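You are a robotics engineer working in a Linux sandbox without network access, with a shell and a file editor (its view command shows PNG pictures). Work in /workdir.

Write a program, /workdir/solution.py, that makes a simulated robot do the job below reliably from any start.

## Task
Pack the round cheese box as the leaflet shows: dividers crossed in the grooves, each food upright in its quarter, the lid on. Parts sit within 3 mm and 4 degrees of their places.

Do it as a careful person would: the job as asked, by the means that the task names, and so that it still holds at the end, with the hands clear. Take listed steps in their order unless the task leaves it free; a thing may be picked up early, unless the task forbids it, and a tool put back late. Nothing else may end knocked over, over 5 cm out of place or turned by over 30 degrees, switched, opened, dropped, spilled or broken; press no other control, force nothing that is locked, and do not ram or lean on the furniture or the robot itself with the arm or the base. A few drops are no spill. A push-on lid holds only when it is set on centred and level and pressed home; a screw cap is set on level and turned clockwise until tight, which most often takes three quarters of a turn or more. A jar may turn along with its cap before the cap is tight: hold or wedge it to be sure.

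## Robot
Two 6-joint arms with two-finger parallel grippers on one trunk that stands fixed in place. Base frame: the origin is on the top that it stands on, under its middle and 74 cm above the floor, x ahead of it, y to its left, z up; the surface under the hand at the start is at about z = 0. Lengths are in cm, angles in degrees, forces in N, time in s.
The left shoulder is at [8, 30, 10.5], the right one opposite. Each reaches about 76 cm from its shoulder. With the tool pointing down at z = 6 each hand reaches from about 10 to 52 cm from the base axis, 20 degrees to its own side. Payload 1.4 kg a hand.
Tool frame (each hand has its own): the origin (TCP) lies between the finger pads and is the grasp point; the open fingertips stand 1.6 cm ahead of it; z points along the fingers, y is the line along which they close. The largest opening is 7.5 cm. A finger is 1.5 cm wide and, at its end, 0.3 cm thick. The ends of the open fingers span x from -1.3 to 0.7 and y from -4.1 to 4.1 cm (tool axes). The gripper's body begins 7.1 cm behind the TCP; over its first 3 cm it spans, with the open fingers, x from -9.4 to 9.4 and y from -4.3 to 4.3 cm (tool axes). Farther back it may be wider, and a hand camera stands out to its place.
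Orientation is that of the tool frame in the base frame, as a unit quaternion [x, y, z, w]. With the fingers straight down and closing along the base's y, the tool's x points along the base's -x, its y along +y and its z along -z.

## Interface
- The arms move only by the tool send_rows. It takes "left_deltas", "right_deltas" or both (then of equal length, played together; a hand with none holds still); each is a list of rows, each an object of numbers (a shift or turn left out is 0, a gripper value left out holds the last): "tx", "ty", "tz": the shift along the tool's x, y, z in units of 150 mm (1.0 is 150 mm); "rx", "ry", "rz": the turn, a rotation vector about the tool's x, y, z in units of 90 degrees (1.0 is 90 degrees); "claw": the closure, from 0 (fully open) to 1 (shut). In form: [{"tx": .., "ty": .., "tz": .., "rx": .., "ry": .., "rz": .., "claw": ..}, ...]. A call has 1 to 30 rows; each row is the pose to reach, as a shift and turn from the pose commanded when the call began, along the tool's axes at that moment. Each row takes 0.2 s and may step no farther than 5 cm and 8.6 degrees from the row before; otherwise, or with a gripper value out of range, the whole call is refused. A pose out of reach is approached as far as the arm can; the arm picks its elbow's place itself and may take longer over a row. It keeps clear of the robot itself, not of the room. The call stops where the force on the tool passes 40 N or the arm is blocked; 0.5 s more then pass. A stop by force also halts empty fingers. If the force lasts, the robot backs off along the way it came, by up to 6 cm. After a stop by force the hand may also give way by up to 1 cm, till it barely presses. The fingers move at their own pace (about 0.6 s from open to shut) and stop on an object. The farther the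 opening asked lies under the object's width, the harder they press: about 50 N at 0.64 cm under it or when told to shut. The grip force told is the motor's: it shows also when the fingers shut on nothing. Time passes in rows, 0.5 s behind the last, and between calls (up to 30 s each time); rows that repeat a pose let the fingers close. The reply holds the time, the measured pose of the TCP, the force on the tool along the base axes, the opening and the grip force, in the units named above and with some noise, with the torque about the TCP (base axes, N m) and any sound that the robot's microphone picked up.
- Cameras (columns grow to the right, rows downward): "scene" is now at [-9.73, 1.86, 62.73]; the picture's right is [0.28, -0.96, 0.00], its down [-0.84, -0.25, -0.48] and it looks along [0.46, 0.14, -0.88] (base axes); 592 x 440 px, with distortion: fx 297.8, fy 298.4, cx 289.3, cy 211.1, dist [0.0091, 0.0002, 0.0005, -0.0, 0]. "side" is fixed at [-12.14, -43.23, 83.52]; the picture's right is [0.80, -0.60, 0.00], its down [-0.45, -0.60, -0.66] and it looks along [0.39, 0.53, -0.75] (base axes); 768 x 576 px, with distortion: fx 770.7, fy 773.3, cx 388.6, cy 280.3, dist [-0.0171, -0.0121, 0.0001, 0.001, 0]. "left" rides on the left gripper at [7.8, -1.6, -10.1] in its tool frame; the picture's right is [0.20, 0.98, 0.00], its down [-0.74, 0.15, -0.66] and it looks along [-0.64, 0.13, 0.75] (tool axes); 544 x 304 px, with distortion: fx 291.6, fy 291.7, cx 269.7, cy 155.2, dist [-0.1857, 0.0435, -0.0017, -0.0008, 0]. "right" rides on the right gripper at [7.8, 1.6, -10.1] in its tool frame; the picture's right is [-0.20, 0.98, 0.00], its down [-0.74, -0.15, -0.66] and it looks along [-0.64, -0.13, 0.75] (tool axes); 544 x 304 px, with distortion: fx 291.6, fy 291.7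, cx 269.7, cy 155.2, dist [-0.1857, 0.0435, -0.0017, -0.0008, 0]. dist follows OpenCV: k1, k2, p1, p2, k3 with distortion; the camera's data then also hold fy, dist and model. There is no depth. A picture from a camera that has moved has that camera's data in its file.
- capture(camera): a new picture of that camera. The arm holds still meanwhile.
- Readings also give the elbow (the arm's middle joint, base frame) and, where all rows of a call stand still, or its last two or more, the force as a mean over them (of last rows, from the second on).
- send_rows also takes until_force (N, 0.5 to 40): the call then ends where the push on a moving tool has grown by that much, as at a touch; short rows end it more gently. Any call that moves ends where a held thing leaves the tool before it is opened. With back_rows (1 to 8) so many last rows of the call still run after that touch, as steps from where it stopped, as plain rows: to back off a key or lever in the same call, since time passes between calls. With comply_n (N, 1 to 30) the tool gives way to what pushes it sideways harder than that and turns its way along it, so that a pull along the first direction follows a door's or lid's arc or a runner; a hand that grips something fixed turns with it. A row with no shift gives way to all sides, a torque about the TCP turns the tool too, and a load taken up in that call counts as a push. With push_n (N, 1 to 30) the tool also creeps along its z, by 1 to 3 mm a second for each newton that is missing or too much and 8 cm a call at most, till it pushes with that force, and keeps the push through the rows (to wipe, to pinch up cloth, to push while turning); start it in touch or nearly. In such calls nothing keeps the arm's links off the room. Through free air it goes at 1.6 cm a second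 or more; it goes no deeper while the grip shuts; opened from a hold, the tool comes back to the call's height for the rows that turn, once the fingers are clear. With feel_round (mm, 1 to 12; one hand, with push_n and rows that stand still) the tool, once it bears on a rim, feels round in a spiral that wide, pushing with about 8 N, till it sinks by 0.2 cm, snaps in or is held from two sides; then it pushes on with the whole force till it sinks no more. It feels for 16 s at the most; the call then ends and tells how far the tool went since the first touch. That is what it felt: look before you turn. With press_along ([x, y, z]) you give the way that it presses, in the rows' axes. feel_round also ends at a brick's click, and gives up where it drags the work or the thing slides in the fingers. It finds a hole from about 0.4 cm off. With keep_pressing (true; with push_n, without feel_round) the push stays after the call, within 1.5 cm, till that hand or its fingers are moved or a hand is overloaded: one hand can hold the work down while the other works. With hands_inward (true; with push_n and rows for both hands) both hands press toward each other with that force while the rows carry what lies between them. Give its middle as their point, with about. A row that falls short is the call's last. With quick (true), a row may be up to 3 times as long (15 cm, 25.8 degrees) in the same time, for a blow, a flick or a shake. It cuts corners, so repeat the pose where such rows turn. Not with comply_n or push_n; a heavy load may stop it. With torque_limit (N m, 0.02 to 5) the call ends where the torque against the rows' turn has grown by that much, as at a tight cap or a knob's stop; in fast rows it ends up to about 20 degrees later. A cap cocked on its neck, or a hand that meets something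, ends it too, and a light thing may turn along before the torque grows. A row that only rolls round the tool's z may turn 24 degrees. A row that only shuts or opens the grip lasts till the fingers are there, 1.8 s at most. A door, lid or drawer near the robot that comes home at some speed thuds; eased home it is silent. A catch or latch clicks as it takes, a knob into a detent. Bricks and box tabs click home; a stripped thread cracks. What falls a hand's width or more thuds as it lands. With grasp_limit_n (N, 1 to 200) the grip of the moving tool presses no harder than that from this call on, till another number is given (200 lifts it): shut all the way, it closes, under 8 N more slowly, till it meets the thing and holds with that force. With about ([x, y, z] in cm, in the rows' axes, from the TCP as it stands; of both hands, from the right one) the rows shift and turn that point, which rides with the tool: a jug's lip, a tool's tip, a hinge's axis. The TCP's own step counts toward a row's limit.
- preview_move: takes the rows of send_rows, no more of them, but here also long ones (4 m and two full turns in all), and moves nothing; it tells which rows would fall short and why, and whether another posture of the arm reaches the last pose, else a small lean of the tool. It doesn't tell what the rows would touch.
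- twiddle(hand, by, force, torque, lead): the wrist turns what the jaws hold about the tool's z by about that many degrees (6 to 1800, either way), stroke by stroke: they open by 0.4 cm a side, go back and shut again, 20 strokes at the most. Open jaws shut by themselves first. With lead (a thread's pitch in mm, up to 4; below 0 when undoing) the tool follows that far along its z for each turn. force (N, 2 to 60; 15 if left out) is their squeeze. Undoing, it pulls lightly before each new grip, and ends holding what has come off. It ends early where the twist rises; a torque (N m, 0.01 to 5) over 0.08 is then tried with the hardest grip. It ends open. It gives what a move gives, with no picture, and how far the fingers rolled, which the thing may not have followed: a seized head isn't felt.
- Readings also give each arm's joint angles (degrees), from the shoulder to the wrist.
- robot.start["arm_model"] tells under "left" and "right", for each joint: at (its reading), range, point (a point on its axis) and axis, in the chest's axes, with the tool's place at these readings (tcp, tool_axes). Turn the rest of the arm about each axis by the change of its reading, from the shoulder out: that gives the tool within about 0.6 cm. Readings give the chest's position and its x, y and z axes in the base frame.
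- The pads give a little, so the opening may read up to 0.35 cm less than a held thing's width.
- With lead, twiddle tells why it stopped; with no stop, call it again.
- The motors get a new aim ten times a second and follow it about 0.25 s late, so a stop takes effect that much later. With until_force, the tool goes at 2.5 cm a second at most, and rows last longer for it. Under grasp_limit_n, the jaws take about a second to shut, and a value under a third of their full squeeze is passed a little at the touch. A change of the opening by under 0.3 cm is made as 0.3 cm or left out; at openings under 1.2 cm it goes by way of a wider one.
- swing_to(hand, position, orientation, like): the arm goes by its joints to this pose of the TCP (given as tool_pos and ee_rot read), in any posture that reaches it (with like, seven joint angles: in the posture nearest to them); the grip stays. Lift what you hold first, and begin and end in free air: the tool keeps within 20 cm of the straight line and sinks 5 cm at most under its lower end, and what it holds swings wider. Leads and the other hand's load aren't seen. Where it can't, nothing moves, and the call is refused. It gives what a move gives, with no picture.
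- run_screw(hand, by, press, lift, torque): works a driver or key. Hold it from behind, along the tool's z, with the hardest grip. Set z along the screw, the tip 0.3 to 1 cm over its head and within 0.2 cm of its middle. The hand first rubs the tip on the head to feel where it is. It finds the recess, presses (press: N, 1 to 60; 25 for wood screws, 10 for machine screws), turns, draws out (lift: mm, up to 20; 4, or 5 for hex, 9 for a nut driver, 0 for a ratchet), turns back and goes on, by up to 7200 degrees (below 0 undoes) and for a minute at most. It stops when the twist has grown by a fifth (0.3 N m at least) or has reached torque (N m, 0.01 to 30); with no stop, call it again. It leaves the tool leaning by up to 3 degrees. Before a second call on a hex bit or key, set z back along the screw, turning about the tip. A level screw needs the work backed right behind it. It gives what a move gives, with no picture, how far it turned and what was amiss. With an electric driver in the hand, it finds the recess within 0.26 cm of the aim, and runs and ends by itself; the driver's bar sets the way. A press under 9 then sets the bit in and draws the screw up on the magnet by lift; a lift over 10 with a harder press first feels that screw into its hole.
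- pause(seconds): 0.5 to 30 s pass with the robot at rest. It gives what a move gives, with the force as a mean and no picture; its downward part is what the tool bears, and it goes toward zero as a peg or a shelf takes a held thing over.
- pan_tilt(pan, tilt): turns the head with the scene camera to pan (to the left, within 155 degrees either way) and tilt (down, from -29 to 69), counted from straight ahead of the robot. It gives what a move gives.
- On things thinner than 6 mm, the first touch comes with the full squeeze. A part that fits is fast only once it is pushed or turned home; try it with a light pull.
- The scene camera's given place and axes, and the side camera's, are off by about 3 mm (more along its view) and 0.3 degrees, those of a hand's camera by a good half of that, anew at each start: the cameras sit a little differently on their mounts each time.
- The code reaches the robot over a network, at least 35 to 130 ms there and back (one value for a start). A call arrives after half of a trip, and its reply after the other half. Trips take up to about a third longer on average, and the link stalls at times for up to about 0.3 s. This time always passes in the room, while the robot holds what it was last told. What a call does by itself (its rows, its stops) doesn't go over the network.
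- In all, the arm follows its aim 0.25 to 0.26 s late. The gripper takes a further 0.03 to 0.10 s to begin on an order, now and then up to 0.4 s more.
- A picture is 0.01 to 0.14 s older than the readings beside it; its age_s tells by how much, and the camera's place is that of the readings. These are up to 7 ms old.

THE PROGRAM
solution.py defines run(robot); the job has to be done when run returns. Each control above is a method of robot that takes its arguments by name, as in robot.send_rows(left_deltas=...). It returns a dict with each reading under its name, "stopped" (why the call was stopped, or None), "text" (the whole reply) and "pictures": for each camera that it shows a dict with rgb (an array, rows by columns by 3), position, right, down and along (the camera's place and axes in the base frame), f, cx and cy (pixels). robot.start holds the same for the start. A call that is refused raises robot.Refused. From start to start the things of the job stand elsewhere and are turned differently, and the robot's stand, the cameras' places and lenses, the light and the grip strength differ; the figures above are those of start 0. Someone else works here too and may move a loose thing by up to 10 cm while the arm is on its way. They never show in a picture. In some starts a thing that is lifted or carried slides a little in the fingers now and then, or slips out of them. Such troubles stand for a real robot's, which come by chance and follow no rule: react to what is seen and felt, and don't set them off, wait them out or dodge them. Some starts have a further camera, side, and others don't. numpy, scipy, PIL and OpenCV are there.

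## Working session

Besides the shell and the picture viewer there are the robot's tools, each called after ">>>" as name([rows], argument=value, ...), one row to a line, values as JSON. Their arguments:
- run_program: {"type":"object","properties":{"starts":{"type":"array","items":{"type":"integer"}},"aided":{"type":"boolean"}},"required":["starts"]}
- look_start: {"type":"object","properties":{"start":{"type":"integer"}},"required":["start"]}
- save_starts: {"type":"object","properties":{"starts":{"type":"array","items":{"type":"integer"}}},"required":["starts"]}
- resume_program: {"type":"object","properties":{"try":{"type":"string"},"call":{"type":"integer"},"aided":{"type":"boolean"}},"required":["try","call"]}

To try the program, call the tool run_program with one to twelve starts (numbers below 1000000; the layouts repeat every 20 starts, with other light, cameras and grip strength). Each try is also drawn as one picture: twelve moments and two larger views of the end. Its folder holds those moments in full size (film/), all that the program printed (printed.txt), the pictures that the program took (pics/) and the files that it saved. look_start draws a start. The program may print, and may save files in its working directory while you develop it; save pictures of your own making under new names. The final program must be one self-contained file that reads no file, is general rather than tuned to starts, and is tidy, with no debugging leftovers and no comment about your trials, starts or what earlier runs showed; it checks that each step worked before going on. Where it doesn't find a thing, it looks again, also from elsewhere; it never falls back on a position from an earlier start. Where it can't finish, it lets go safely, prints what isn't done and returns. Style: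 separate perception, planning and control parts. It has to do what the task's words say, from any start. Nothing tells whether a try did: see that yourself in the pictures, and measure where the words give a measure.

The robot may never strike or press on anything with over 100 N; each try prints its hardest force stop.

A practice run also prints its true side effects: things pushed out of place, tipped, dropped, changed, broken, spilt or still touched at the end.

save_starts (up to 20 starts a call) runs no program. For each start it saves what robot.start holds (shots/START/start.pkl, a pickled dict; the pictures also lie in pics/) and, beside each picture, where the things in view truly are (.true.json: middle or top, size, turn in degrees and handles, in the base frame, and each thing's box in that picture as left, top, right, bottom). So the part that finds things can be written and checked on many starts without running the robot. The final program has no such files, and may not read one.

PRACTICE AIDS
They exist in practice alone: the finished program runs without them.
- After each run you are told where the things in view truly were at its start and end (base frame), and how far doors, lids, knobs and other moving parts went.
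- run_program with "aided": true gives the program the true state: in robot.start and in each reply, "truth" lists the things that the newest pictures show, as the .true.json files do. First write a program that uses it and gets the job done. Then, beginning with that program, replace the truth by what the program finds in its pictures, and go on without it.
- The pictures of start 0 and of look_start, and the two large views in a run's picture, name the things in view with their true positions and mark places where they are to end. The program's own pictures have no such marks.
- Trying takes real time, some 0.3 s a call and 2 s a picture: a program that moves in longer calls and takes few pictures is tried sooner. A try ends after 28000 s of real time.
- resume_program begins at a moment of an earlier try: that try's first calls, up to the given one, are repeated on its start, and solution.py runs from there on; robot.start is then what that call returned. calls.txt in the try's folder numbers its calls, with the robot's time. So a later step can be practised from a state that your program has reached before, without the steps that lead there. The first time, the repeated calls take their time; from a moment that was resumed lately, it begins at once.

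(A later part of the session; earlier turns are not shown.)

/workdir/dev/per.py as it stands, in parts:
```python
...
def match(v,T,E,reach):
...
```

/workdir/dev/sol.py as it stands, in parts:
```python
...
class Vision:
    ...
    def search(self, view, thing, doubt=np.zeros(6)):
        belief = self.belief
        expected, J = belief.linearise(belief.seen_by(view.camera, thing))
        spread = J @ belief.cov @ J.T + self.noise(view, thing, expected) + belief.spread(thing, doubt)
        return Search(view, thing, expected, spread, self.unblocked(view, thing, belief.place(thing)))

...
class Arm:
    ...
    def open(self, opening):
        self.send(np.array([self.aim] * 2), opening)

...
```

```bash
cd /workdir/src; cat p2_perception.py | sed -n 330,690p
```

```text
        return reading

    def camera(self, name, x=None):
        if name == "scene":
            return self.head @ twist(self.value("scene", x))
        return self.tool(name, x) @ self.linkages[name].mount @ twist(self.value((name, "mount"), x))

    def place(self, item, x=None):
        """The true pose of the table (None), a hand or a thing."""
        if item is None:
            return np.eye(4)
        if item in HANDS:
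            return self.tool(item, x)
        return self.place(self.carrier[item], x) @ self.anchor[item] @ twist(self.value(item, x))

    def middle(self, thing):
        return thing.middle(self.place(thing))

    def relative(self, item, to, x=None):
        return invert(self.place(to, x)) @ self.place(item, x)

    def seen_by(self, camera, thing):
        """The thing's pose in the camera's frame, as a function of x."""
        return lambda x: invert(self.camera(camera, x)) @ self.place(thing, x)

    def things(self):
        """The things whose places are known."""
        return [thing for thing, carrier in self.carrier.items() if not {thing, carrier} & self.lost]

    def load(self, hand):
        return next((thing for thing in self.things() if self.carrier[thing] == hand), None)

    def distance(self, points, ignore=()):
        """From the points to the nearest thing, or to the table."""
        return np.minimum.reduce([points[..., 2] + 0.3] + [thing.distance(apply(invert(self.place(thing)), points))
                                                           for thing in self.things() if thing not in ignore])

    def put(self, thing, T, sigma, carrier=None):
        """Begin anew with the thing at the pose T on its carrier."""
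        self.anchor[thing], self.carrier[thing] = T, carrier
        self.reset(thing, sigma)
        self.lost.discard(thing)

    def forget(self, thing):
        """The thing, and so what it carries, has to be searched for."""
        if self.carrier.get(thing) in HANDS:
            self.hand_over(thing, None)
            self.dropped.add(thing)
        self.lost_at.setdefault(thing, self.middle(thing))
        self.lost.add(thing)

    def hand_over(self, thing, carrier, sigma=np.zeros(6), turn=np.eye(4)):
        """The thing moves with the carrier from now on; its frame is turned and then trusted to sigma."""
        anchor, J = self.linearise(lambda x: self.relative(thing, carrier, x) @ turn)
        change = np.eye(len(self.mean))
        change[self.slots[thing]] = J
        self.cov = change @ self.cov @ change.T
        self.carrier[thing], self.anchor[thing], self.mean[self.slots[thing]] = carrier, anchor, 0
        self.unsettle(thing, sigma)

    def linearise(self, function):
        T = function(self.mean + np.vstack([0 * self.mean, 1e-4 * np.eye(len(self.mean))]))
        return T[0], untwist(invert(T[0]) @ T[1:]).T / 1e-4

    def fuse(self, function, measured, information, pull=np.zeros(6), noise=np.zeros((6, 6))):
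        """Take in a measurement of the pose function(x), given in information form."""
        before = self.mean
        for _ in range(3):
            T, J = self.linearise(lambda x: invert(measured) @ function(x))
            error = untwist(T) + J @ (before - self.mean)
            gain = self.cov @ J.T @ np.linalg.inv(np.eye(6) + information @ (J @ self.cov @ J.T + noise))
            self.mean = before + gain @ (pull - information @ error)
        self.cov = self.cov - gain @ information @ J @ self.cov
        self.cov = (self.cov + self.cov.T) / 2

    def constrain(self, thing, to, measured, sigma, frame=np.eye(4)):
        """Take in that a frame on the thing has this pose relative to a carrier; sigma may be infinite."""
        self.fuse(lambda x: self.relative(thing, to, x) @ frame, measured, np.diag(np.array(sigma, float) ** -2))


class Vision:
    """Takes pictures and feeds what they show into the belief."""

    def __init__(self, robot, belief):
        self.robot, self.belief = robot, belief
        self.random = np.random.default_rng(0)
        self.bare = np.zeros((0, 3))
        self.tried = {}  # for each lost part, the points at which it seemed to be, and how much each now counts against

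    def capture(self, camera):
        return self.view(camera, self.robot.capture(camera=camera)["pictures"][camera])

    def overview(self):
        """A picture from the head, from which the trays are mapped."""
        view = self.capture("scene")
        self.belief.trays, self.bare = find_trays(view)
        return view

    def spots(self, thing, near=np.zeros(3), within=np.inf):
        """Where the thing may rest: on the table and its trays or, after a fall, on top of the box."""
        x, y = grid(np.arange(4, 60, 0.6), np.arange(-42, 72, 0.6))
        spots = np.c_[x, y, 0 * x + TRAY_FLOOR / 2][np.hypot(x - near[0], y - near[1]) < within]
        for box in self.belief.carrier:
            if isinstance(box, Box) and thing in self.belief.dropped:
                over = np.linalg.norm(spots - self.belief.place(box)[:3, 3], axis=1) < box.radius
                spots = np.vstack([spots, spots[over] + box.rib_top * Z])
        return spots

    def bare_spots(self, part):
        """Spots on the trays with room for the part to stand."""
        return self.bare[self.bare[:, 2] > part.radius + 0.8] * (1, 1, 0) + TRAY_FLOOR * Z

    def view(self, camera, picture):
        belief, view = self.belief, View(camera, picture)
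        if camera in HANDS:
            belief.note_reading(camera, view.read_pose @ invert(belief.linkages[camera].mount))
        else:
            belief.head = view.read_pose
        view.pose = belief.camera(camera)
        world = invert(view.pose)
        for hand in HANDS:
            T = world @ belief.tool(hand)
            for finger in finger_corners(FINGER[:, 0], belief.opening[hand]):
                for sections in zip(finger, finger[1:]):
                    view.hide(T, np.vstack(sections), 5 if hand == camera else 3)
            view.hide(T, PALM)
            centres, radii = belief.linkages[hand].balls(belief.tool(hand))
            shown = radii > (4 if hand == camera else 1)
            for centre, radius in zip(apply(world, centres)[shown], radii[shown]):
                view.hide(pose(p=centre), spokes(12) * radius * 0.9, 1)
        return view

    def unblocked(self, view, thing, T):
        """A test for points of the thing at the true pose T: does no other thing hide them?"""
        belief, eye = self.belief, view.pose[:3, 3]
        others = [(other, invert(belief.place(other))) for other in belief.things()
                  if other is not thing and not isinstance(other, Leaflet)]

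        def test(points):
            clear = np.ones(len(points), bool)
            for other, frame in others:
                start, middle = apply(frame @ T, points), other.height / 2 * Z
                sight, reach = apply(frame, eye[None]) - start, np.hypot(other.radius, other.height / 2)
                nearest = dot(middle - start, unit(sight))[:, None]
                close = np.linalg.norm(start + nearest * unit(sight) - middle, axis=1) < reach
                steps = np.clip(nearest + np.arange(-reach, reach, 0.3), 0.5, np.linalg.norm(sight, axis=1)[:, None])
                rays = start[close, None] + steps[close, :, None] * unit(sight)[close, None]
                clear[close] &= other.distance(rays).min(1) > 0.08
            return clear
        return test

    def noise(self, view, thing, T):
        """Covariance of a fit's error from small faults in the model and the lens, and from a grip's squash."""
        eye = invert(T)[:3, 3]
        distance = np.linalg.norm(eye)
        bias = 0.01 + 0.15 * distance / view.focal[0] + 0.03 * (self.belief.carrier[thing] in HANDS)
        noise = np.diag([1.5 * bias] * 3 + [np.degrees(bias / thing.radius)] * 3) ** 2
        noise[:3, :3] += np.outer(eye, eye) * (bias / thing.radius) ** 2
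        return noise

    def search(self, view, thing, doubt=np.zeros(6)):
        belief = self.belief
        expected, J = belief.linearise(belief.seen_by(view.camera, thing))
        spread = J @ belief.cov @ J.T + self.noise(view, thing, expected) + belief.spread(thing, doubt)
        return Search(view, thing, expected, spread, self.unblocked(view, thing, belief.place(thing)))

    def observe(self, view, thing, doubt=np.zeros(6)):
        """Update the belief from the picture. True: seen; False: not there; None: out of view.

        doubt is how far the thing may have shifted unnoticed; it counts only if the picture says so.
        """
        belief, search = self.belief, self.search(view, thing, doubt)
        if belief.carrier[thing] in HANDS:
            fit = search.run(self.random, 0)
        else:
            in_passing = not doubt.any() and search.blur > 5
            fit = search.run(self.random, 0.75 if in_passing else min(0.3, search.blur / 40))
        if fit is None:
            return None
        off = untwist(invert(search.expected) @ fit.pose)

        def surprise(spread):
            return off @ np.linalg.solve(np.eye(6) + fit.information @ spread, fit.information @ off)

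        if not is_sound(fit) or surprise(search.spread) > 40:
            return False
        if surprise(search.spread - belief.spread(thing, doubt)) > surprise(search.spread) + 10:
            belief.unsettle(thing, doubt)
        belief.fuse(belief.seen_by(view.camera, thing), fit.pose, fit.information, fit.pull,
                    self.noise(view, thing, fit.pose))
        view.pose = belief.camera(view.camera)
        return True

    def ground(self, thing, T):
        """The height of what the thing at the pose T rests on, and how well that is known."""
        inset = max((tray.inset(thing.middle(T)[None])[0] for tray in self.belief.trays), default=0)
        if inset < -1 or not isinstance(thing, Part):
            return 0, 0.02
        return (TRAY_FLOOR, 0.03) if inset > 1 else (TRAY_FLOOR / 2, TRAY_FLOOR / 2)

    def assume(self, thing, T):
        """Believe that the thing stands level on the ground, at about the pose T."""
        belief, (z, z_sigma) = self.belief, self.ground(thing, T)
        yaw, yaw_sigma = heading(T[:, 0]), 4 if thing.symmetry else 0.01
        if isinstance(thing, Box):
            yaw = heading(belief.place(thing)[:, 0]) if thing in belief.carrier else -90
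        belief.put(thing, pose(about(Z, yaw), (*T[:2, 3], z)), [0.6, 0.6, z_sigma, 0.1, 0.1, yaw_sigma])

    def is_plausible(self, view, thing):
        """It stands clear of the other things and, if it is a divider, shows its notch on the right edge."""
        if isinstance(thing, Divider) and self.notch_sign(view, thing) < 0.04:
            return False
        return self.belief.distance(self.belief.middle(thing)[None], [thing])[0] > 0.3 * thing.height

    def discover(self, view, thing, spots):
        """Look for the thing standing on any of the spots where no known thing does; False if it isn't there."""
        belief, options = self.belief, []
        count = 12 if isinstance(thing, Divider) else 5
        for T in scan(self.without_twins(view, thing), thing, thing.postures()[0], spots, count):
            with belief.supposing():
                self.assume(thing, T)
                fit = self.search(view, thing).run(self.random)
                if is_sound(fit):
                    self.assume(thing, view.pose @ fit.pose)
                    if self.is_plausible(view, thing):
                        options.append(fit)
        if options:
            self.assume(thing, view.pose @ max(options, key=fit_merit).pose)
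            self.observe(view, thing, NUDGED / 10)
        return bool(options)

    def intrudes(self, view, food, point):
        """Whether the picture shows the food standing near the point instead of at its own place."""
        before = self.belief.middle(food)
        with self.belief.supposing():
            return (not self.observe(view, food) and self.discover(view, food, self.spots(food, point, 9))
                    and np.linalg.norm(self.belief.middle(food) - before) > 1)

    def agreement(self, views, part, T, moves, blur):
        """How well the pictures, and the room that there is, agree with the part being at T after each of the moves."""
        scores = []
        for view in views:
            seen_at, unblocked = invert(view.pose) @ T, self.unblocked(view, part, T)
            edges, patches = view.looks(part, seen_at)
            edges, span = thinned(edges, 50), np.clip(blur * view.focal[0] / np.linalg.norm(seen_at[:3, 3]), 1.5, 8)
            match, seen = colour_match(view, seen_at @ moves, patches)
            scores.append(edge_score(view, seen_at @ moves, edges, span, unblocked(edges[:, :3]))
                          + np.minimum(mean_seen(match, seen & unblocked(patches[:, :3])), 0.65))
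        hull = apply(T @ moves, part.hull())
        z, z_sigma = self.ground(part, T)
        room = np.minimum(self.belief.distance(hull, [part]), hull[..., 2] - z + z_sigma).min(-1)
        return np.mean(scores, 0) + 0.5 * np.minimum(room + 0.1, 0)

    def odds(self, part, T):
        """What speaks for poses besides the pictures. A part that has toppled points away from where it was."""
        middle, axis = part.middle(T), T[..., :3, 2]
        way = (middle - self.belief.lost_at[part]) * (1, 1, 0)
        at_rest = np.abs(wrap(np.degrees(np.arccos(np.clip(axis[..., 2], -1, 1))), 90)) < 5
        errors = sum(weight * (np.linalg.norm(spot - middle, axis=-1) < 3) for spot, weight in self.tried.get(part, ()))
        return 0.03 * (at_rest + dot(unit(way) + Z, axis)) - 0.008 * np.linalg.norm(way, axis=-1) - errors

    def without_twins(self, view, thing):
        """The view, with the known things of this kind masked."""
        view = copy(view)
        view.free = view.free.copy()
        for other in self.belief.things():
            if type(other) is type(thing) and other is not thing:
                view.hide(invert(view.pose) @ self.belief.place(other), other.hull(), 1)
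        return view

    def adopt(self, view, part, T):
        """Believe that the part is at about T, if the picture bears that out."""
        def try_out():
            if isinstance(part, Food) and tilt_of(T) < 6 and T[2, 3] < 1:
                self.assume(part, T)
            else:
                self.belief.put(part, T, 0.3 * part.wobble())
            return self.observe(view, part, NUDGED / 10)

        with self.belief.supposing():
            seen = try_out()
        return seen and try_out()

    def sharpen(self, views, part, poses, rounds):
        """Improve the poses by sampling round them; each round is a step in cm, and how many to keep, best first."""
        middle = pose(p=part.height / 2 * Z)
        for step, kept in rounds:
            options = []
            for T in poses:
                draws = np.vstack([np.zeros(6), self.random.standard_normal((250 if step else 0, 6))])
                moves = middle @ twist(step * draws * part.wobble()) @ invert(middle)
                scores = self.agreement(views, part, T, moves, step / 2 or 0.6) + self.odds(part, T @ moves)
                options.append((scores.max(), T @ moves[scores.argmax()]))
            poses = [T for _, T in sorted(options, key=lambda option: -option[0])[:kept]]
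        return poses

    def locate(self, views, part, spots):
        """The pose of a part that may lie or lean in any way near the spots; None if nothing there is like it."""
        views = [self.without_twins(view, part) for view in views]
        poses = [T @ posture.pose for view in views for posture in part.postures()
                 for T in scan(view, part, posture, spots, max(2, 6 // len(views)))]
        if not poses:
            return None
        poses = self.sharpen(views, part, poses, ((0.0, 16), (1.0, 12), (0.7, 8), (0.5, 6), (0.35, 4), (0.22, 3)))
        poses += part.lookalikes(poses[0])
        best, = self.sharpen(views, part, poses, ((0.3, 16), (0.2, 8), (0.14, 3), (0.08, 1)))
        return best if self.agreement(views, part, best, np.eye(4), 0.04) > 1.1 else None

    def notch_sign(self, view, divider):
        """Positive if the picture shows a gap in that half of the divider where its notch should be."""
        T = invert(view.pose) @ self.belief.place(divider)
        x, z = np.meshgrid(np.r_[-1.4, 1.4, np.arange(-0.4, 0.5, 0.1)], (0.6, 1.1, 1.6, 2.8, 3.3, 3.8))
        pixels = view.project(T, np.stack([x, 0 * x, z], -1))
        tone = view.sample(view.tone, pixels)
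        gap = np.linalg.norm(tone[:, 2:] - tone[:, :2].mean(1, keepdims=True), axis=-1)
        squareness = abs(unit(invert(T)[:3, 3])[1]) * view.shows(pixels).all()
        return (gap[3:].mean(0).max() - gap[:3].mean(0).max()) * squareness * (1 if divider.notch_up else -1)

    def find_notch(self, views, divider):
        """Turn a divider's frame end over end, if its notch is on the other edge."""
        if sum(self.notch_sign(view, divider) for view in views) < 0:
            self.belief.hand_over(divider, None, turn=pose(about(Y, 180), divider.height * Z))

    def lay_flat(self, divider):
        """A divider that seems to lie nearly flat on the ground does so."""
        T = self.belief.place(divider)
        z, z_sigma = self.ground(divider, T)
        if apply(T, divider.hull())[:, 2].max() < z + divider.width + 0.5:
            face = pose(about(Z, heading(T[:, 0])) @ about(X, 90 * np.sign(T[2, 1])), T[:3, 3])
            face[2, 3] = z + divider.width / 2
            self.belief.constrain(divider, None, face, [FREE, z_sigma, FREE, 0.2, FREE, 0.1])

    def find_grooves(self, view, box, doubt):
        """Take in how the box is turned, which is known to doubt degrees; False if the picture doesn't tell.

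        Every angle is tried, since a fit from a roughly known camera may take a rib for its neighbour.
        """
        belief, box.grooves_known = self.belief, False
        if not self.observe(view, box, NUDGED):
            return False
        T = invert(view.pose) @ belief.place(box)
        options = []
        for yaw in np.arange(-45, 45, 0.5):
            turned = T @ pose(about(Z, yaw))
            edges = box.groove_edges(invert(turned)[:3, 3])
            pixels, normal = view.normals(turned, edges)
            step = view.sample(view.tone, pixels + 1.5 * normal) - view.sample(view.tone, pixels - 1.5 * normal)
            options.append(((np.clip(edge_strength(step, edges[:, 9:]), -0.3, 0.3) * view.shows(pixels)).sum(), yaw))
        support, yaw = max(options)
        if support > np.median(options, 0)[0] + 4:
            belief.unsettle(box, np.r_[0, 0, 0, 0, 0, doubt])
            belief.fuse(belief.seen_by(view.camera, box), T @ pose(about(Z, yaw)), np.diag([0, 0, 0, 0, 0, 1.0]))
            belief.hand_over(box, None)
            box.grooves_known = True
        return box.grooves_known
```

```bash
cd /workdir/dev; cat > st.py <<'E'
"placement statistics: estimate after each inspection vs truth"
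import re,glob,sys,numpy as np
seat={'cheddar':(1,1),'crackers':(-1,1),'goat':(-1,-1),'jar':(1,-1)}
D={k:[] for k in seat};fin={k:[] for k in seat}
for f in sorted(sum([glob.glob(f'/workdir/runs/{p}*/dev.txt') for p in sys.argv[1:]],[])):
    last={};cur=None;ins=False;first=set()
    for l in open(f):
        m=re.search(r'> pack_food (\w+)',l)
        if m: cur=m[1]
        if '> inspect' in l: ins=True
        elif re.match(r' {0,2}> pack',l):
            if ins and prev in last and prev not in first: D[prev].append(last[prev]);first.add(prev)
            ins=False;prev=cur
        m=re.search(r'obs (\w+) ok.* est \[(\S+) (\S+) \S+\] tilt\S+ err \[(\S+) (\S+) ',l)
        if m and m[1] in seat and ins: last[m[1]]=[float(x) for x in m.groups()[1:]]
    for k in last: fin[k].append(last[k])
for name,S in (('first try',D),('final',fin)):
  print(name)
  for k,v in S.items():
    v=np.array(v);e=v[:,:2]-3.25*np.array(seat[k]);ok=np.hypot(*e.T)<.6;v=v[ok];e=e[ok];t=e-v[:,2:]
    print(' ',k,len(v),'est-seat',e.mean(0).round(2),e.std(0).round(2),'est-true',v[:,2:].mean(0).round(2),v[:,2:].std(0).round(2),'true',t.mean(0).round(2),t.std(0).round(2),'top est',np.sort(np.hypot(*e.T))[-4:].round(2),'top true',np.sort(np.hypot(*t.T))[-4:].round(2))
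E
python st.py 024 027 028; grep -n "tolerance\|play" ../src/p1_models.py
```

```text
first try
  cheddar 32 est-seat [-0.05 -0.13] [0.06 0.07] est-true [ 0.01 -0.04] [0.08 0.06] true [-0.06 -0.09] [0.1 0.1] top est [0.23 0.23 0.24 0.25] top true [0.23 0.25 0.26 0.47]
  crackers 32 est-seat [ 0.01 -0.01] [0.07 0.05] est-true [-0.02  0.01] [0.06 0.06] true [ 0.02 -0.03] [0.09 0.09] top est [0.13 0.15 0.17 0.19] top true [0.17 0.19 0.23 0.36]
  goat 31 est-seat [0.01 0.01] [0.09 0.05] est-true [-0.03 -0.  ] [0.07 0.06] true [0.03 0.01] [0.13 0.09] top est [0.15 0.17 0.19 0.2 ] top true [0.21 0.21 0.23 0.54]
  jar 30 est-seat [-0.02  0.07] [0.08 0.07] est-true [0.   0.03] [0.06 0.06] true [-0.03  0.04] [0.09 0.11] top est [0.19 0.22 0.24 0.28] top true [0.19 0.22 0.24 0.29]
final
  cheddar 32 est-seat [-0.05 -0.08] [0.05 0.06] est-true [ 0.02 -0.03] [0.06 0.06] true [-0.07 -0.05] [0.09 0.08] top est [0.16 0.18 0.18 0.25] top true [0.25 0.26 0.27 0.33]
  crackers 32 est-seat [ 0.01 -0.01] [0.07 0.05] est-true [-0.02  0.02] [0.06 0.06] true [ 0.03 -0.03] [0.1  0.08] top est [0.13 0.16 0.18 0.19] top true [0.17 0.19 0.23 0.33]
  goat 31 est-seat [-0.01  0.01] [0.09 0.05] est-true [-0.04  0.01] [0.06 0.06] true [0.03 0.  ] [0.12 0.09] top est [0.16 0.16 0.17 0.19] top true [0.21 0.21 0.22 0.52]
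  jar 30 est-seat [-0.01  0.05] [0.05 0.06] est-true [0.   0.03] [0.06 0.06] true [-0.02  0.02] [0.08 0.11] top est [0.13 0.15 0.15 0.16] top true [0.19 0.19 0.22 0.29]
145:# A patch is a row of: point, tone, tolerance.
365:Grips = namedtuple("Grips", "poses merits width squeeze sway tolerance", defaults=[0.25, 0.13])
371:    play = (1.2, 2.0)  # by how much the open fingers are wider than it: at least, and where there is room
374:    tolerance = None   # from that pose: sideways, in height and in degrees
396:    entry, tolerance, lean, stands = Box.rib_top, (0.5, 0.25, 2.0), (1, 0.35), False
481:    play, tolerance = (0.45, 1.6), (0.25, 0.3, 3.0)
545:    entry, tolerance = Box.height, (0.7, 0.18, 1.5)
```

```bash
cd /workdir/src; sed -n 150,600p p1_models.py
```

```text
def edges_along(points, tangents, across, change):
    return np.hstack(np.broadcast_arrays(points, tangents, np.array(across, float), change))


def line_edges(a, b, count, across, change):
    a, b = np.array(a, float), np.array(b, float)
    return edges_along(a + np.outer((np.arange(count) + 0.5) / count, b - a), unit(b - a), across, change)


def spokes(count):
    return level(np.linspace(0, 360, 2 * count, endpoint=False)[1::2])


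def ring_edges(out, radius, z, across, change):
    return edges_along(out * radius + z * Z, np.cross(Z, out), across, change)


def facing(out, eye, radius):
    """The spokes on the side of a cylinder that the eye sees squarely."""
    return out[out @ eye > radius + 0.2 * np.hypot(*eye[:2])]


def drum_edges(eye, radius, low, high, fillet, count=40, top=True, foot=True):
    """The outline of a cylinder round z with rounded rims."""
    out, rows = spokes(count), []
    far = out @ eye < radius
    for z, way, wanted in ((high - fillet, Z, top), (low + fillet, -Z, foot)):
        if wanted:
            arc = out[far == (way @ (eye - z * Z) > 0)]
            core, tangent = arc * (radius - fillet) + z * Z, np.cross(Z, arc)
            normal = unit(np.cross(tangent, eye - core))
            normal *= np.sign(dot(normal, arc + way))[:, None]
            rows.append(edges_along(core + fillet * normal, tangent, normal, ANY))
    distance = np.hypot(*eye[:2])
    if distance > radius + 1:
        for side in level(heading(eye) + np.array([-1, 1]) * np.degrees(np.arccos(radius / distance))):
            rows.append(line_edges(side * radius + (low + fillet) * Z, side * radius + (high - fillet) * Z,
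                                   max(2, round(2 * (high - low))), side, ANY))
    return np.vstack(rows)


def patches_at(points, colour, light=0.0):
    """light is how much more they face the ceiling than they do when the thing stands upright."""
    rows = np.hstack([points, np.tile(colour, (len(points), 1))])
    rows[:, 3] += 0.35 * light
    return rows


def block_distance(points, centre, half):
    gap = np.abs(points - centre) - half
    return np.linalg.norm(np.maximum(gap, 0), axis=-1) + np.minimum(gap.max(-1), 0)


def drum_distance(points, radius, low, high, bore=None):
    r = np.hypot(points[..., 0], points[..., 1])
    radial = r - radius if bore is None else np.maximum(r - radius, bore - r)
    axial = np.maximum(low - points[..., 2], points[..., 2] - high)
    return np.hypot(np.maximum(radial, 0), np.maximum(axial, 0)) + np.minimum(np.maximum(radial, axial), 0)


def tips_at(points, yaw, pitch, roll=0.0):
    """Tool poses with the fingertips at the points."""
    return tool_pose(points, yaw, pitch, roll) @ pose(p=-TIP)


# A way to rest: the thing's pose over a spot on the ground, and the turns about the vertical that
# are worth trying, as seen from a camera.
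Posture = namedtuple("Posture", "pose yaws")


class Thing:
    """A shape that can be found in pictures and kept clear of."""

    name = ""
    radius = height = 0.0
    symmetry = 0  # the least turn about z that leaves it unchanged; 0 for a round thing

    def postures(self):
        """The upright one comes first."""
        yaws = {0: [0.0], 180: np.arange(-84.0, 90, 6), 360: np.arange(-44.0, 45, 4)}[self.symmetry]
        return [Posture(np.eye(4), yaws)]

    def edges(self, eye):
        """The edges that show from the eye, which is given in the thing's frame."""
        raise NotImplementedError

    def patches(self, eye):
        """Spots of known colour that show from the eye."""
        raise NotImplementedError

    def looks(self, eye, up):
        """Its edges and patches, when the direction up in its frame points at the ceiling."""
        return self.edges(eye), self.patches(eye)

    def distance(self, points):
        """Signed distance from the thing's surface."""
        return drum_distance(points, self.radius, 0, self.height)

    def hull(self):
        """Points round its underside and its top."""
        return np.vstack([spokes(16) * self.radius + z * Z for z in (0, self.height)])

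    def middle(self, T):
        return T[..., :3, 3] + self.height / 2 * T[..., :3, 2]

    def wobble(self):
        """Shifts and turns about its middle that each move its outline by about 1 cm."""
        arms = np.cross(np.eye(3)[:, None], self.hull() - self.height / 2 * Z)
        return np.r_[1, 1, 1, np.degrees(0.9 / np.linalg.norm(arms, axis=-1).max(1))]


class Box(Thing):
    name, radius, height = "box", 8.7, 5.6
    bore, floor, rib_radius, rib_top = 8.33, 0.5, 7.54, 4.8
    band = (-0.8, -0.38, -0.04, 0.5, 0.22, 0.18)

    def __init__(self):
        self.grooves_known = False
        self.filled = set()  # headings of the pairs of grooves that hold a divider

    def shows_inside(self, eye, edges):
        points = edges[:, :3]
        at_rim = points + (eye - points) * ((self.height - points[:, 2]) / (eye[2] - points[:, 2]))[:, None]
        return edges[np.hypot(at_rim[:, 0], at_rim[:, 1]) < self.bore - 0.2]

    def groove_edges(self, eye):
        """The ribs beside the empty grooves, and the tops of the dividers in the others."""
        rows = [np.zeros((0, 12))]
        for yaw in (0, 90, 180, 270):
            out = level(yaw)
            for side in (np.cross(Z, out), np.cross(out, Z)):
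                if yaw % 180 in self.filled:
                    top = side * Divider.width / 2 + (self.floor + Divider.height) * Z
                    rows.append(line_edges(top + 0.8 * out, top + 7.4 * out, 14, -side,
                                           BRIGHTER if side @ eye > 1 else ANY))
                elif out @ eye < 5.5:
                    for offset, across in ((0.264, side), (0.70, -side)):
                        foot = out * self.rib_radius + side * offset
                        rows.append(line_edges(foot + Z, foot + 4.1 * Z, 12, across, BRIGHTER))
        return self.shows_inside(eye, np.vstack(rows))

    def edges(self, eye):
        out = spokes(120)
        far, near, floor = out[out @ eye < 6], out[out @ eye > 11], out[::2][out[::2] @ eye < 5]
        rows = [ring_edges(far, self.bore, self.height, far, BRIGHTER),
                ring_edges(out, self.radius, self.height, out, ANY),
                ring_edges(near, 8.75, 1.226, Z, GREENER), ring_edges(near, 8.75, 3.309, -Z, GREENER),
                self.shows_inside(eye, ring_edges(floor, self.bore, 0.42, -floor, BRIGHTER))]
        return np.vstack(rows + [self.groove_edges(eye)] * self.grooves_known)

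    def patches(self, eye):
        return np.vstack([patches_at(facing(spokes(24), eye, 8.75) * 8.75 + 2.27 * Z, self.band),
                          patches_at(spokes(12) * 8.52 + self.height * Z, (0.1, 0, 0, 0.5, 0.08, 0.12))])

    def distance(self, points):
        ribs = np.stack([np.abs(points[..., :2]).max(-1), np.abs(points[..., :2]).min(-1), points[..., 2]], -1)
        return np.minimum.reduce([drum_distance(points, self.radius, 0, self.height, self.bore),
                                  drum_distance(points, self.radius, 0, self.floor),
                                  block_distance(ribs, (8.0, 0, 2.4), (0.45, 0.7, 2.4))])


class Leaflet(Thing):
    """The leaflet's foot runs along x, and it leans back towards y."""

    name, radius, height, symmetry = "leaflet", 21.0, 26.5, 360
    slope = about(-X, 29)
    paper = (0.2, -0.1, -0.18, 0.25, 0.04, 0.05)

    def edges(self, eye):
        up, half = self.slope[:, 2], self.radius * X
        return np.vstack([line_edges(0.4 * up - half, 0.4 * up + half, 40, up, (0.4, -0.45, -0.8))]
                         + [line_edges(s * half + up, s * half + 12 * up, 12, s * X, ANY) for s in (-1, 1)])

    def patches(self, eye):
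        row = np.outer(np.linspace(-19.5, 19.5, 10), X)
        return np.vstack([patches_at(row + 2.2 * self.slope[:, 2], self.paper),
                          patches_at(row[::3] - 1.5 * Y, WOOD),
                          patches_at(np.outer((-23, 23), X) + Y, WOOD)])

    def distance(self, points):
        return block_distance(points @ self.slope, (0, 5, 15), (self.radius, 5, 16))


class Tray:
    """A flat rectangle with a rim, round these points of the table."""

    rim_height = 1.2

    def __init__(self, points):
        centre, size, yaw = cv2.minAreaRect(points.astype(np.float32))
        self.frame, self.half = invert(pose(about(Z, yaw), (*centre, 0))), np.array(size) / 2

    def inset(self, points):
        """How far within its outline the points are."""
        return (self.half - np.abs(apply(self.frame, points)[..., :2])).min(-1)

    def distance(self, points):
        """From its rim."""
        return np.maximum(np.abs(self.inset(points)) - 0.5, points[..., 2] - self.rim_height)


class Rack:
    """The two pairs of blocks on the tray between which a divider stands at the pose T."""

    def __init__(self, T):
        self.frame = invert(T)

    def distance(self, points):
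        return block_distance(np.abs(apply(self.frame, points)), (4.9, 0, 0), (0.6, 0.95, 1.6))


# Tool poses in a part's frame to choose from, how well each holds it, its width there, the force to use,
# by how many degrees it may sway about the tool's x, and how exactly the hand has to be placed.
Grips = namedtuple("Grips", "poses merits width squeeze sway tolerance", defaults=[0.25, 0.13])


class Part(Thing):
    """A thing to be packed."""

    play = (1.2, 2.0)  # by how much the open fingers are wider than it: at least, and where there is room
    stands = True      # on its own, so that it can be put down and gripped anew
    seat = None        # its pose in the packed box, whose x points right and y away from the robot
    tolerance = None   # from that pose: sideways, in height and in degrees
    lean = (1, 1)      # how much a lean towards its x and its y counts

    def grips(self):
        """The grips by which it can be packed."""
        raise NotImplementedError

    def rescue_grips(self):
        """Further kinds of grips, by which it can be picked up when it has fallen over."""
        return []

    def turns(self):
        """Turns about z that leave it unchanged."""
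        return pose(about(Z, np.arange(0.0, 360, self.symmetry or 7.5)))

    def lookalikes(self, T):
        """Other poses in which it has much the same outline as at T."""
        return []


class Divider(Part):
    radius, height, width, chamfer, symmetry = 8.2, 4.4, 0.4, 0.3, 180
    entry, tolerance, lean, stands = Box.rib_top, (0.5, 0.25, 2.0), (1, 0.35), False
    colour = (-0.5, 0.1, 0.09, 0.55, 0.07, 0.1)

    def __init__(self, name, notch_up, yaw):
        self.name, self.notch_up, self.yaw = name, notch_up, yaw
        self.seat = pose(about(Z, yaw), Box.floor * Z)

    def postures(self):
        return super().postures() + [  # flat on the ground, and on the blocks of its tray
            Posture(pose(about(X, 90), (0, self.height / 2, z)), np.arange(-84.0, 90, 6))
            for z in (self.width / 2, 1.8)]

    def edges(self, eye):
        near, top = np.sign(eye[1]) * 0.2 * Y, self.height * Z
        low, high = (2.4, 4.1) if self.notch_up else (0.3, 2.0)
        rows = [line_edges(near + (x, 0, low), near + (x, 0, high), 5, X, ANY)
                for x in (-0.27, 0.27) if abs(eye[1]) > abs(eye[0])]
        for out in (X, -X):
            inner, outer = 0.8 * out, 7.8 * out
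            rim = top + (-near if eye[2] > self.height else near)
            rows.append(line_edges(rim + inner, rim + outer, 18, Z, ANY))
            if eye[2] - self.height > abs(eye[1]):
                rows.append(line_edges(top + near + inner, top + near + outer, 18, -near, BRIGHTER))
            if abs(eye[1]) > 1:
                foot = -near if eye[2] < 0 else near
                rows.append(line_edges(foot + inner, foot + outer, 18, -Z, ANY))
            end = self.radius * out + (-near if out @ eye > self.radius else near)
            rows.append(line_edges(end + 0.4 * Z, end + 4.0 * Z, 12, out, ANY))
            rows += self.corner_edges(eye, out)
        return np.vstack(rows)

    def corner_edges(self, eye, out):
        """The short edges across the chamfered corners of one end, which show from nearby and edge-on."""
        end, c = self.radius * out, self.chamfer
        corners = (end - c * out, end + c * Z, end + (self.height - c) * Z, end - c * out + self.height * Z)
        faces = unit(np.array([-Z, out - Z, out, out + Z, Z]))
        return [line_edges(corner - 0.12 * Y, corner + 0.12 * Y, 4, out + Z, ANY) for k, corner in enumerate(corners)
                if (faces[k:k + 2] @ unit(eye - corner)).max() > 0.3
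                and abs(unit(eye - corner)[1]) < 0.5 and np.linalg.norm(eye - corner) < 18]

    def patches(self, eye):
        """On its face; seen edge-on, that mirrors its surroundings, and then on its upper edge."""
        x, z = grid((-7.4, -5, -2.5, 2.5, 5, 7.4), (1.2, 3.2))
        if abs(unit(eye)[1]) < 0.2:
            z = 0 * x + self.height * (eye[2] > 0)
        return patches_at(np.c_[x, 0 * x, z], self.colour)

    def distance(self, points):
        return block_distance(points, (0, 0, self.height / 2), (self.radius, self.width / 2, self.height / 2))

    def hull(self):
        return np.stack(grid(np.linspace(-self.radius, self.radius, 17), (-0.2, 0.2), (0, self.height)), -1)

    def grips(self):
        offset, depth, pitch = grid((-4, -3.2, -2.6, 2.6, 3.2, 4), (1.5, 2.1), np.arange(-10.0, 41, 5))
        merits = -np.abs(pitch - 18) / 60 - np.abs(offset) / 5 + 0.1 * (offset > 0) + depth
        return Grips(tips_at(np.c_[offset, 0 * offset, self.height - depth], 0, pitch), merits, self.width, 40)

    def on_face(self, poses):
        """Into its own frame, from one that lies on either of its faces with x along it and z up."""
        return np.concatenate([pose(about(X, side), self.height / 2 * Z) @ poses for side in (-90, 90)])

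    def rescue_grips(self):
        """By an end, by its lower edge, or from one long edge to the other."""
        upright = self.grips()
        yaw, slant = grid((0, 180), np.arange(-40.0, 41, 10))
        ends = tips_at((self.radius - 2.2, 0, self.height / 2), yaw, yaw - 90 + slant)
        offset, pitch, skew = grid((-6.5, -4, -1.6, 1.6, 4, 6.5), np.arange(-10.0, 41, 10), np.arange(-24.0, 25, 8))
        across = pose(about(X, skew)) @ tips_at(np.outer(offset, X), 0, pitch)
        across[:, :3, 3] += across[:, :3, 2] * (0.25 + np.abs(skew) / 26)[:, None]
        merits = -np.abs(pitch - 5) / 40 - np.abs(skew) / 16 - np.abs(offset) / 5
        return [Grips(ends, 1 - np.abs(slant) / 60, self.width, 40),
                upright._replace(poses=pose(about(X, 180), self.height * Z) @ upright.poses),
                Grips(self.on_face(across), np.tile(merits, 2), self.height, 12, 5, 0.3)]

    def touches(self):
        """With the fingertips just before the end that its x points to, when it lies on either face."""
        yaw, pitch = np.array([(0, -10), (0, 0), (0, 10), (0, 20), (180, 25), (180, 35), (180, 45)], float).T
        poses = self.on_face(tips_at((self.radius + 1.1, 0, -0.15), yaw, pitch))
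        return Grips(poses, np.zeros(len(poses)), 0, 0)


class Food(Part):
    """A round food; rings are its printed edges: radius, height and the change of tone upwards."""

    play, tolerance = (0.45, 1.6), (0.25, 0.3, 3.0)
    plain_ends = (Z, -Z)

    def __init__(self, name, quarter, radius, height, fillet, squeeze, top, side, rings=(), shows_rim=False):
        self.name, self.radius, self.height, self.fillet = name, radius, height, fillet
        self.top, self.side, self.rings, self.shows_rim = top, side, rings, shows_rim
        self.squeeze = squeeze
        self.seat = pose(p=(3.25 * quarter[0], 3.25 * quarter[1], Box.floor))

    def silhouette(self, eye):
        return drum_edges(eye, self.radius, 0, self.height, self.fillet)

    def postures(self):
        lying = pose(about(Y, 90), (-self.height / 2, 0, self.radius))
        return super().postures() + [Posture(lying, np.arange(0.0, 360, 22.5))]

    def lookalikes(self, T):
        turns = [about(Z, yaw) @ about(Y, tilt) for tilt, count in zip(range(0, 181, 30), (1, 6, 12, 16, 12, 6, 1))
                 for yaw in np.linspace(0, 360, count, endpoint=False)]
        return list(pose(turns, self.middle(T)) @ pose(p=-self.height / 2 * Z))

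    def end_looks(self, eye, up, end):
        """The rim and the face of the end with this normal."""
        middle, near = (Z + end) * self.height / 2, facing(spokes(40), eye, self.radius)
        shade, inset = (end - near) @ up, 0.3 * self.fillet
        rim = ring_edges(near, self.radius - inset, middle[2] - inset * end[2], end, np.outer(np.sign(shade), BRIGHTER))
        face = patches_at(spokes(8) * (self.radius - 0.7) + middle, self.top, end @ up - 1)
        return rim[(np.abs(shade) > 0.4) & self.shows_rim], face

    def looks(self, eye, up):
        near, around = facing(spokes(40), eye, self.radius), facing(spokes(12), eye, self.radius)
        z, colour = self.side
        rows = [(np.vstack([self.silhouette(eye), *(ring_edges(near, r, z, Z, change) for r, z, change in self.rings)]),
                 patches_at(around * self.radius + z * Z, colour, around @ up))]
        rows += [self.end_looks(eye, up, end) for end in self.plain_ends
                 if eye @ end > (end[2] > 0) * self.height + 2]
        return map(np.vstack, zip(*rows))

    def grips(self):
        shift, depth, pitch = grid((-0.4, 0.0, 0.4, 0.8), (1.3, 1.7), np.arange(10.0, 41, 5))
        merits = -np.abs(pitch - 20) / 100 - np.abs(shift) / 4 + depth / 4
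        poses = tips_at(np.c_[shift, 0 * shift, self.height - depth], 0, pitch)
        return Grips(poses, merits, 2 * self.radius, self.squeeze)

    def rescue_grips(self):
        """Across its middle, from the side or from below, which leaves its top free."""
        pitch = np.arange(120.0, 286, 5)
        poses = tips_at(self.height / 2 * Z, 0, pitch) @ pose(p=0.8 * Z)
        return [Grips(poses, -np.abs(pitch - 210) / 200, 2 * self.radius, self.squeeze)]


class Jar(Food):
    cap_radius, cap_foot, plain_ends = 2.03, 3.33, (Z,)

    def postures(self):
        return super().postures() + [Posture(pose(about(X, 180), self.height * Z), [0.0])]

    def silhouette(self, eye):
        return np.vstack([drum_edges(eye, self.cap_radius, self.cap_foot, self.height, 0.05, foot=False),
                          drum_edges(eye, self.radius, 0, 3.2, 0.2, top=False)])


class Lid(Part):
    name, radius, height = "lid", 9.14, 4.0
    entry, tolerance = Box.height, (0.7, 0.18, 1.5)
    top, knob_foot, knob_radius = 1.62, 2.5, 1.27
    seat = pose(p=4.5 * Z)

    def edges(self, eye):
        out = spokes(100)
        near = facing(out, eye, self.radius)
        return np.vstack([drum_edges(eye, self.knob_radius, self.knob_foot, self.height, 0.25, count=24),
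                          ring_edges(out, self.radius, self.top, out, ANY),
                          ring_edges(near, self.radius, 0, Z, ANY),
                          ring_edges(out, 7.29, self.top, out, GREENER),
                          ring_edges(out, 7.64, self.top, -out, GREENER)])

    def patches(self, eye):
        return np.vstack([patches_at(spokes(4) * 0.6 + self.height * Z, (-0.7, 0.12, -0.1, 0.45, 0.1, 0.12)),
                          patches_at(spokes(8) * 8.4 + self.top * Z, (0.2, -0.01, 0.03, 0.35, 0.06, 0.09))])

    def distance(self, points):
        return np.minimum(drum_distance(points, self.radius, 0, self.top),
                          drum_distance(points, self.knob_radius, 0, self.height))

    def hull(self):
        return np.vstack([spokes(24) * self.radius, spokes(24) * self.radius + self.top * Z,
                          spokes(8) * self.knob_radius + self.height * Z])

    def grips(self):
        pitch = np.arange(5.0, 36, 5)
        return Grips(tips_at((self.top + 0.5) * Z, 0, pitch), -np.abs(pitch - 18) / 60, 2 * self.knob_radius, 40)


def leaflet_steps():
    """The parts in the order in which the leaflet packs them, each with its seat."""
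    red, white = (-0.6, 0.7, -0.22, 0.6, 0.3, 0.12), (0.25, -0.11, -0.17, 0.45, 0.05, 0.07)
    return [
        Divider("divider with its notch up", True, 0),
        Divider("divider with its notch down", False, 90),
        Food("cheddar", (1, 1), 2.28, 3.72, 0.28, 6, red, (2.0, red)),
        Food("crackers", (-1, 1), 2.155, 4.05, 0.05, 6,
             (0.12, 0.08, 0.18, 0.35, 0.06, 0.08), (2.0, (-0.7, -0.6, -0.6, 0.6, 0.3, 0.25)),
             [(2.15, 1.15, -YELLOWER), (2.15, 2.85, YELLOWER)], shows_rim=True),
        Food("goat cheese", (-1, -1), 2.1, 3.5, 0.15, 5,
             white, (2.4, (-0.1, -0.08, -0.14, 0.45, 0.06, 0.08)), shows_rim=True),
        Jar("jar", (1, -1), 2.09, 4.27, 0.05, 7,
            (-0.2, 0.1, 0.58, 0.7, 0.12, 0.25), (1.5, (-0.3, -0.07, -0.12, 0.6, 0.08, 0.12)),
            [(2.09, 0.67, BRIGHTER), (2.09, 2.28, -BRIGHTER), (2.03, 3.33, YELLOWER)]),
        Lid(),
    ]
```

```bash
cd /workdir; ls runs/028_start185 | grep -v "^v[0-9]" ; ls runs/028_start185/film; ls start0/pics; ls dev
```

```text
calls.txt
dev.txt
film
film.png
log.pkl
pics
printed.txt
solution.py
00_0s.png
01_44s.png
02_69s.png
03_108s.png
04_148s.png
05_174s.png
06_206s.png
07_284s.png
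08_405s.png
09_534s.png
10_572s.png
11_595s.png
000_left.json
000_left.png
000_right.json
000_right.png
000_scene.json
000_scene.png
000_side.json
000_side.png
bs.py
build.py
c1.py
common.py
d1.py
d2.py
dbg.py
e.py
e1.py
e2.py
e2b.py
e3.py
e4.py
e5.py
e6.py
e_a.py
e_b.py
e_c.py
ed.py
edit1.py
edit10.py
edit11.py
edit12.py
edit13.py
edit2.py
edit3.py
edit4.py
edit5.py
edit6.py
edit7.py
edit8.py
edit9.py
eps.py
epv.py
ev.py
fa.pkl
fb.pkl
fin.py
fit_004_start1.pkl
fit_004_start14.pkl
fit_004_start3.pkl
fit_all.pkl
fit_all2.pkl
g1.py
g1.txt
g2.py
g22.txt
g3.py
g4.py
harness.py
hb.py
hk.py
ims.pkl
j1.py
j2.py
kin.py
l1.py
l2.py
lb.py
ld.py
le.py
leaf.py
list.py
lt.py
lv.py
m0.png
m1.png
m1.py
m2.py
m3.py
m4.py
m5.py
mont.py
mv.py
p6.png
p7.png
per.py
pf.py
pf2.py
pf3.py
pf4.py
r1.py
r2.py
r3.py
r4.py
reach.py
replay.py
rp.py
s1.py
s2.py
s3.py
s4.py
show.sh
snap.py
so.py
sol.py
st.py
t1.py
t2.py
t3.py
t4.py
t4.txt
t5.py
t6.py
u1.py
u2.py
u3.py
u4.py
u5.py
u6.py
u7.py
unused.py
w1.py
w2.py
wall.py
x1.py
x10.py
x11.py
x2.py
x3.py
x4.py
x5.py
x6.py
x7.py
x8.py
x9.py
xl.py
z.png
```

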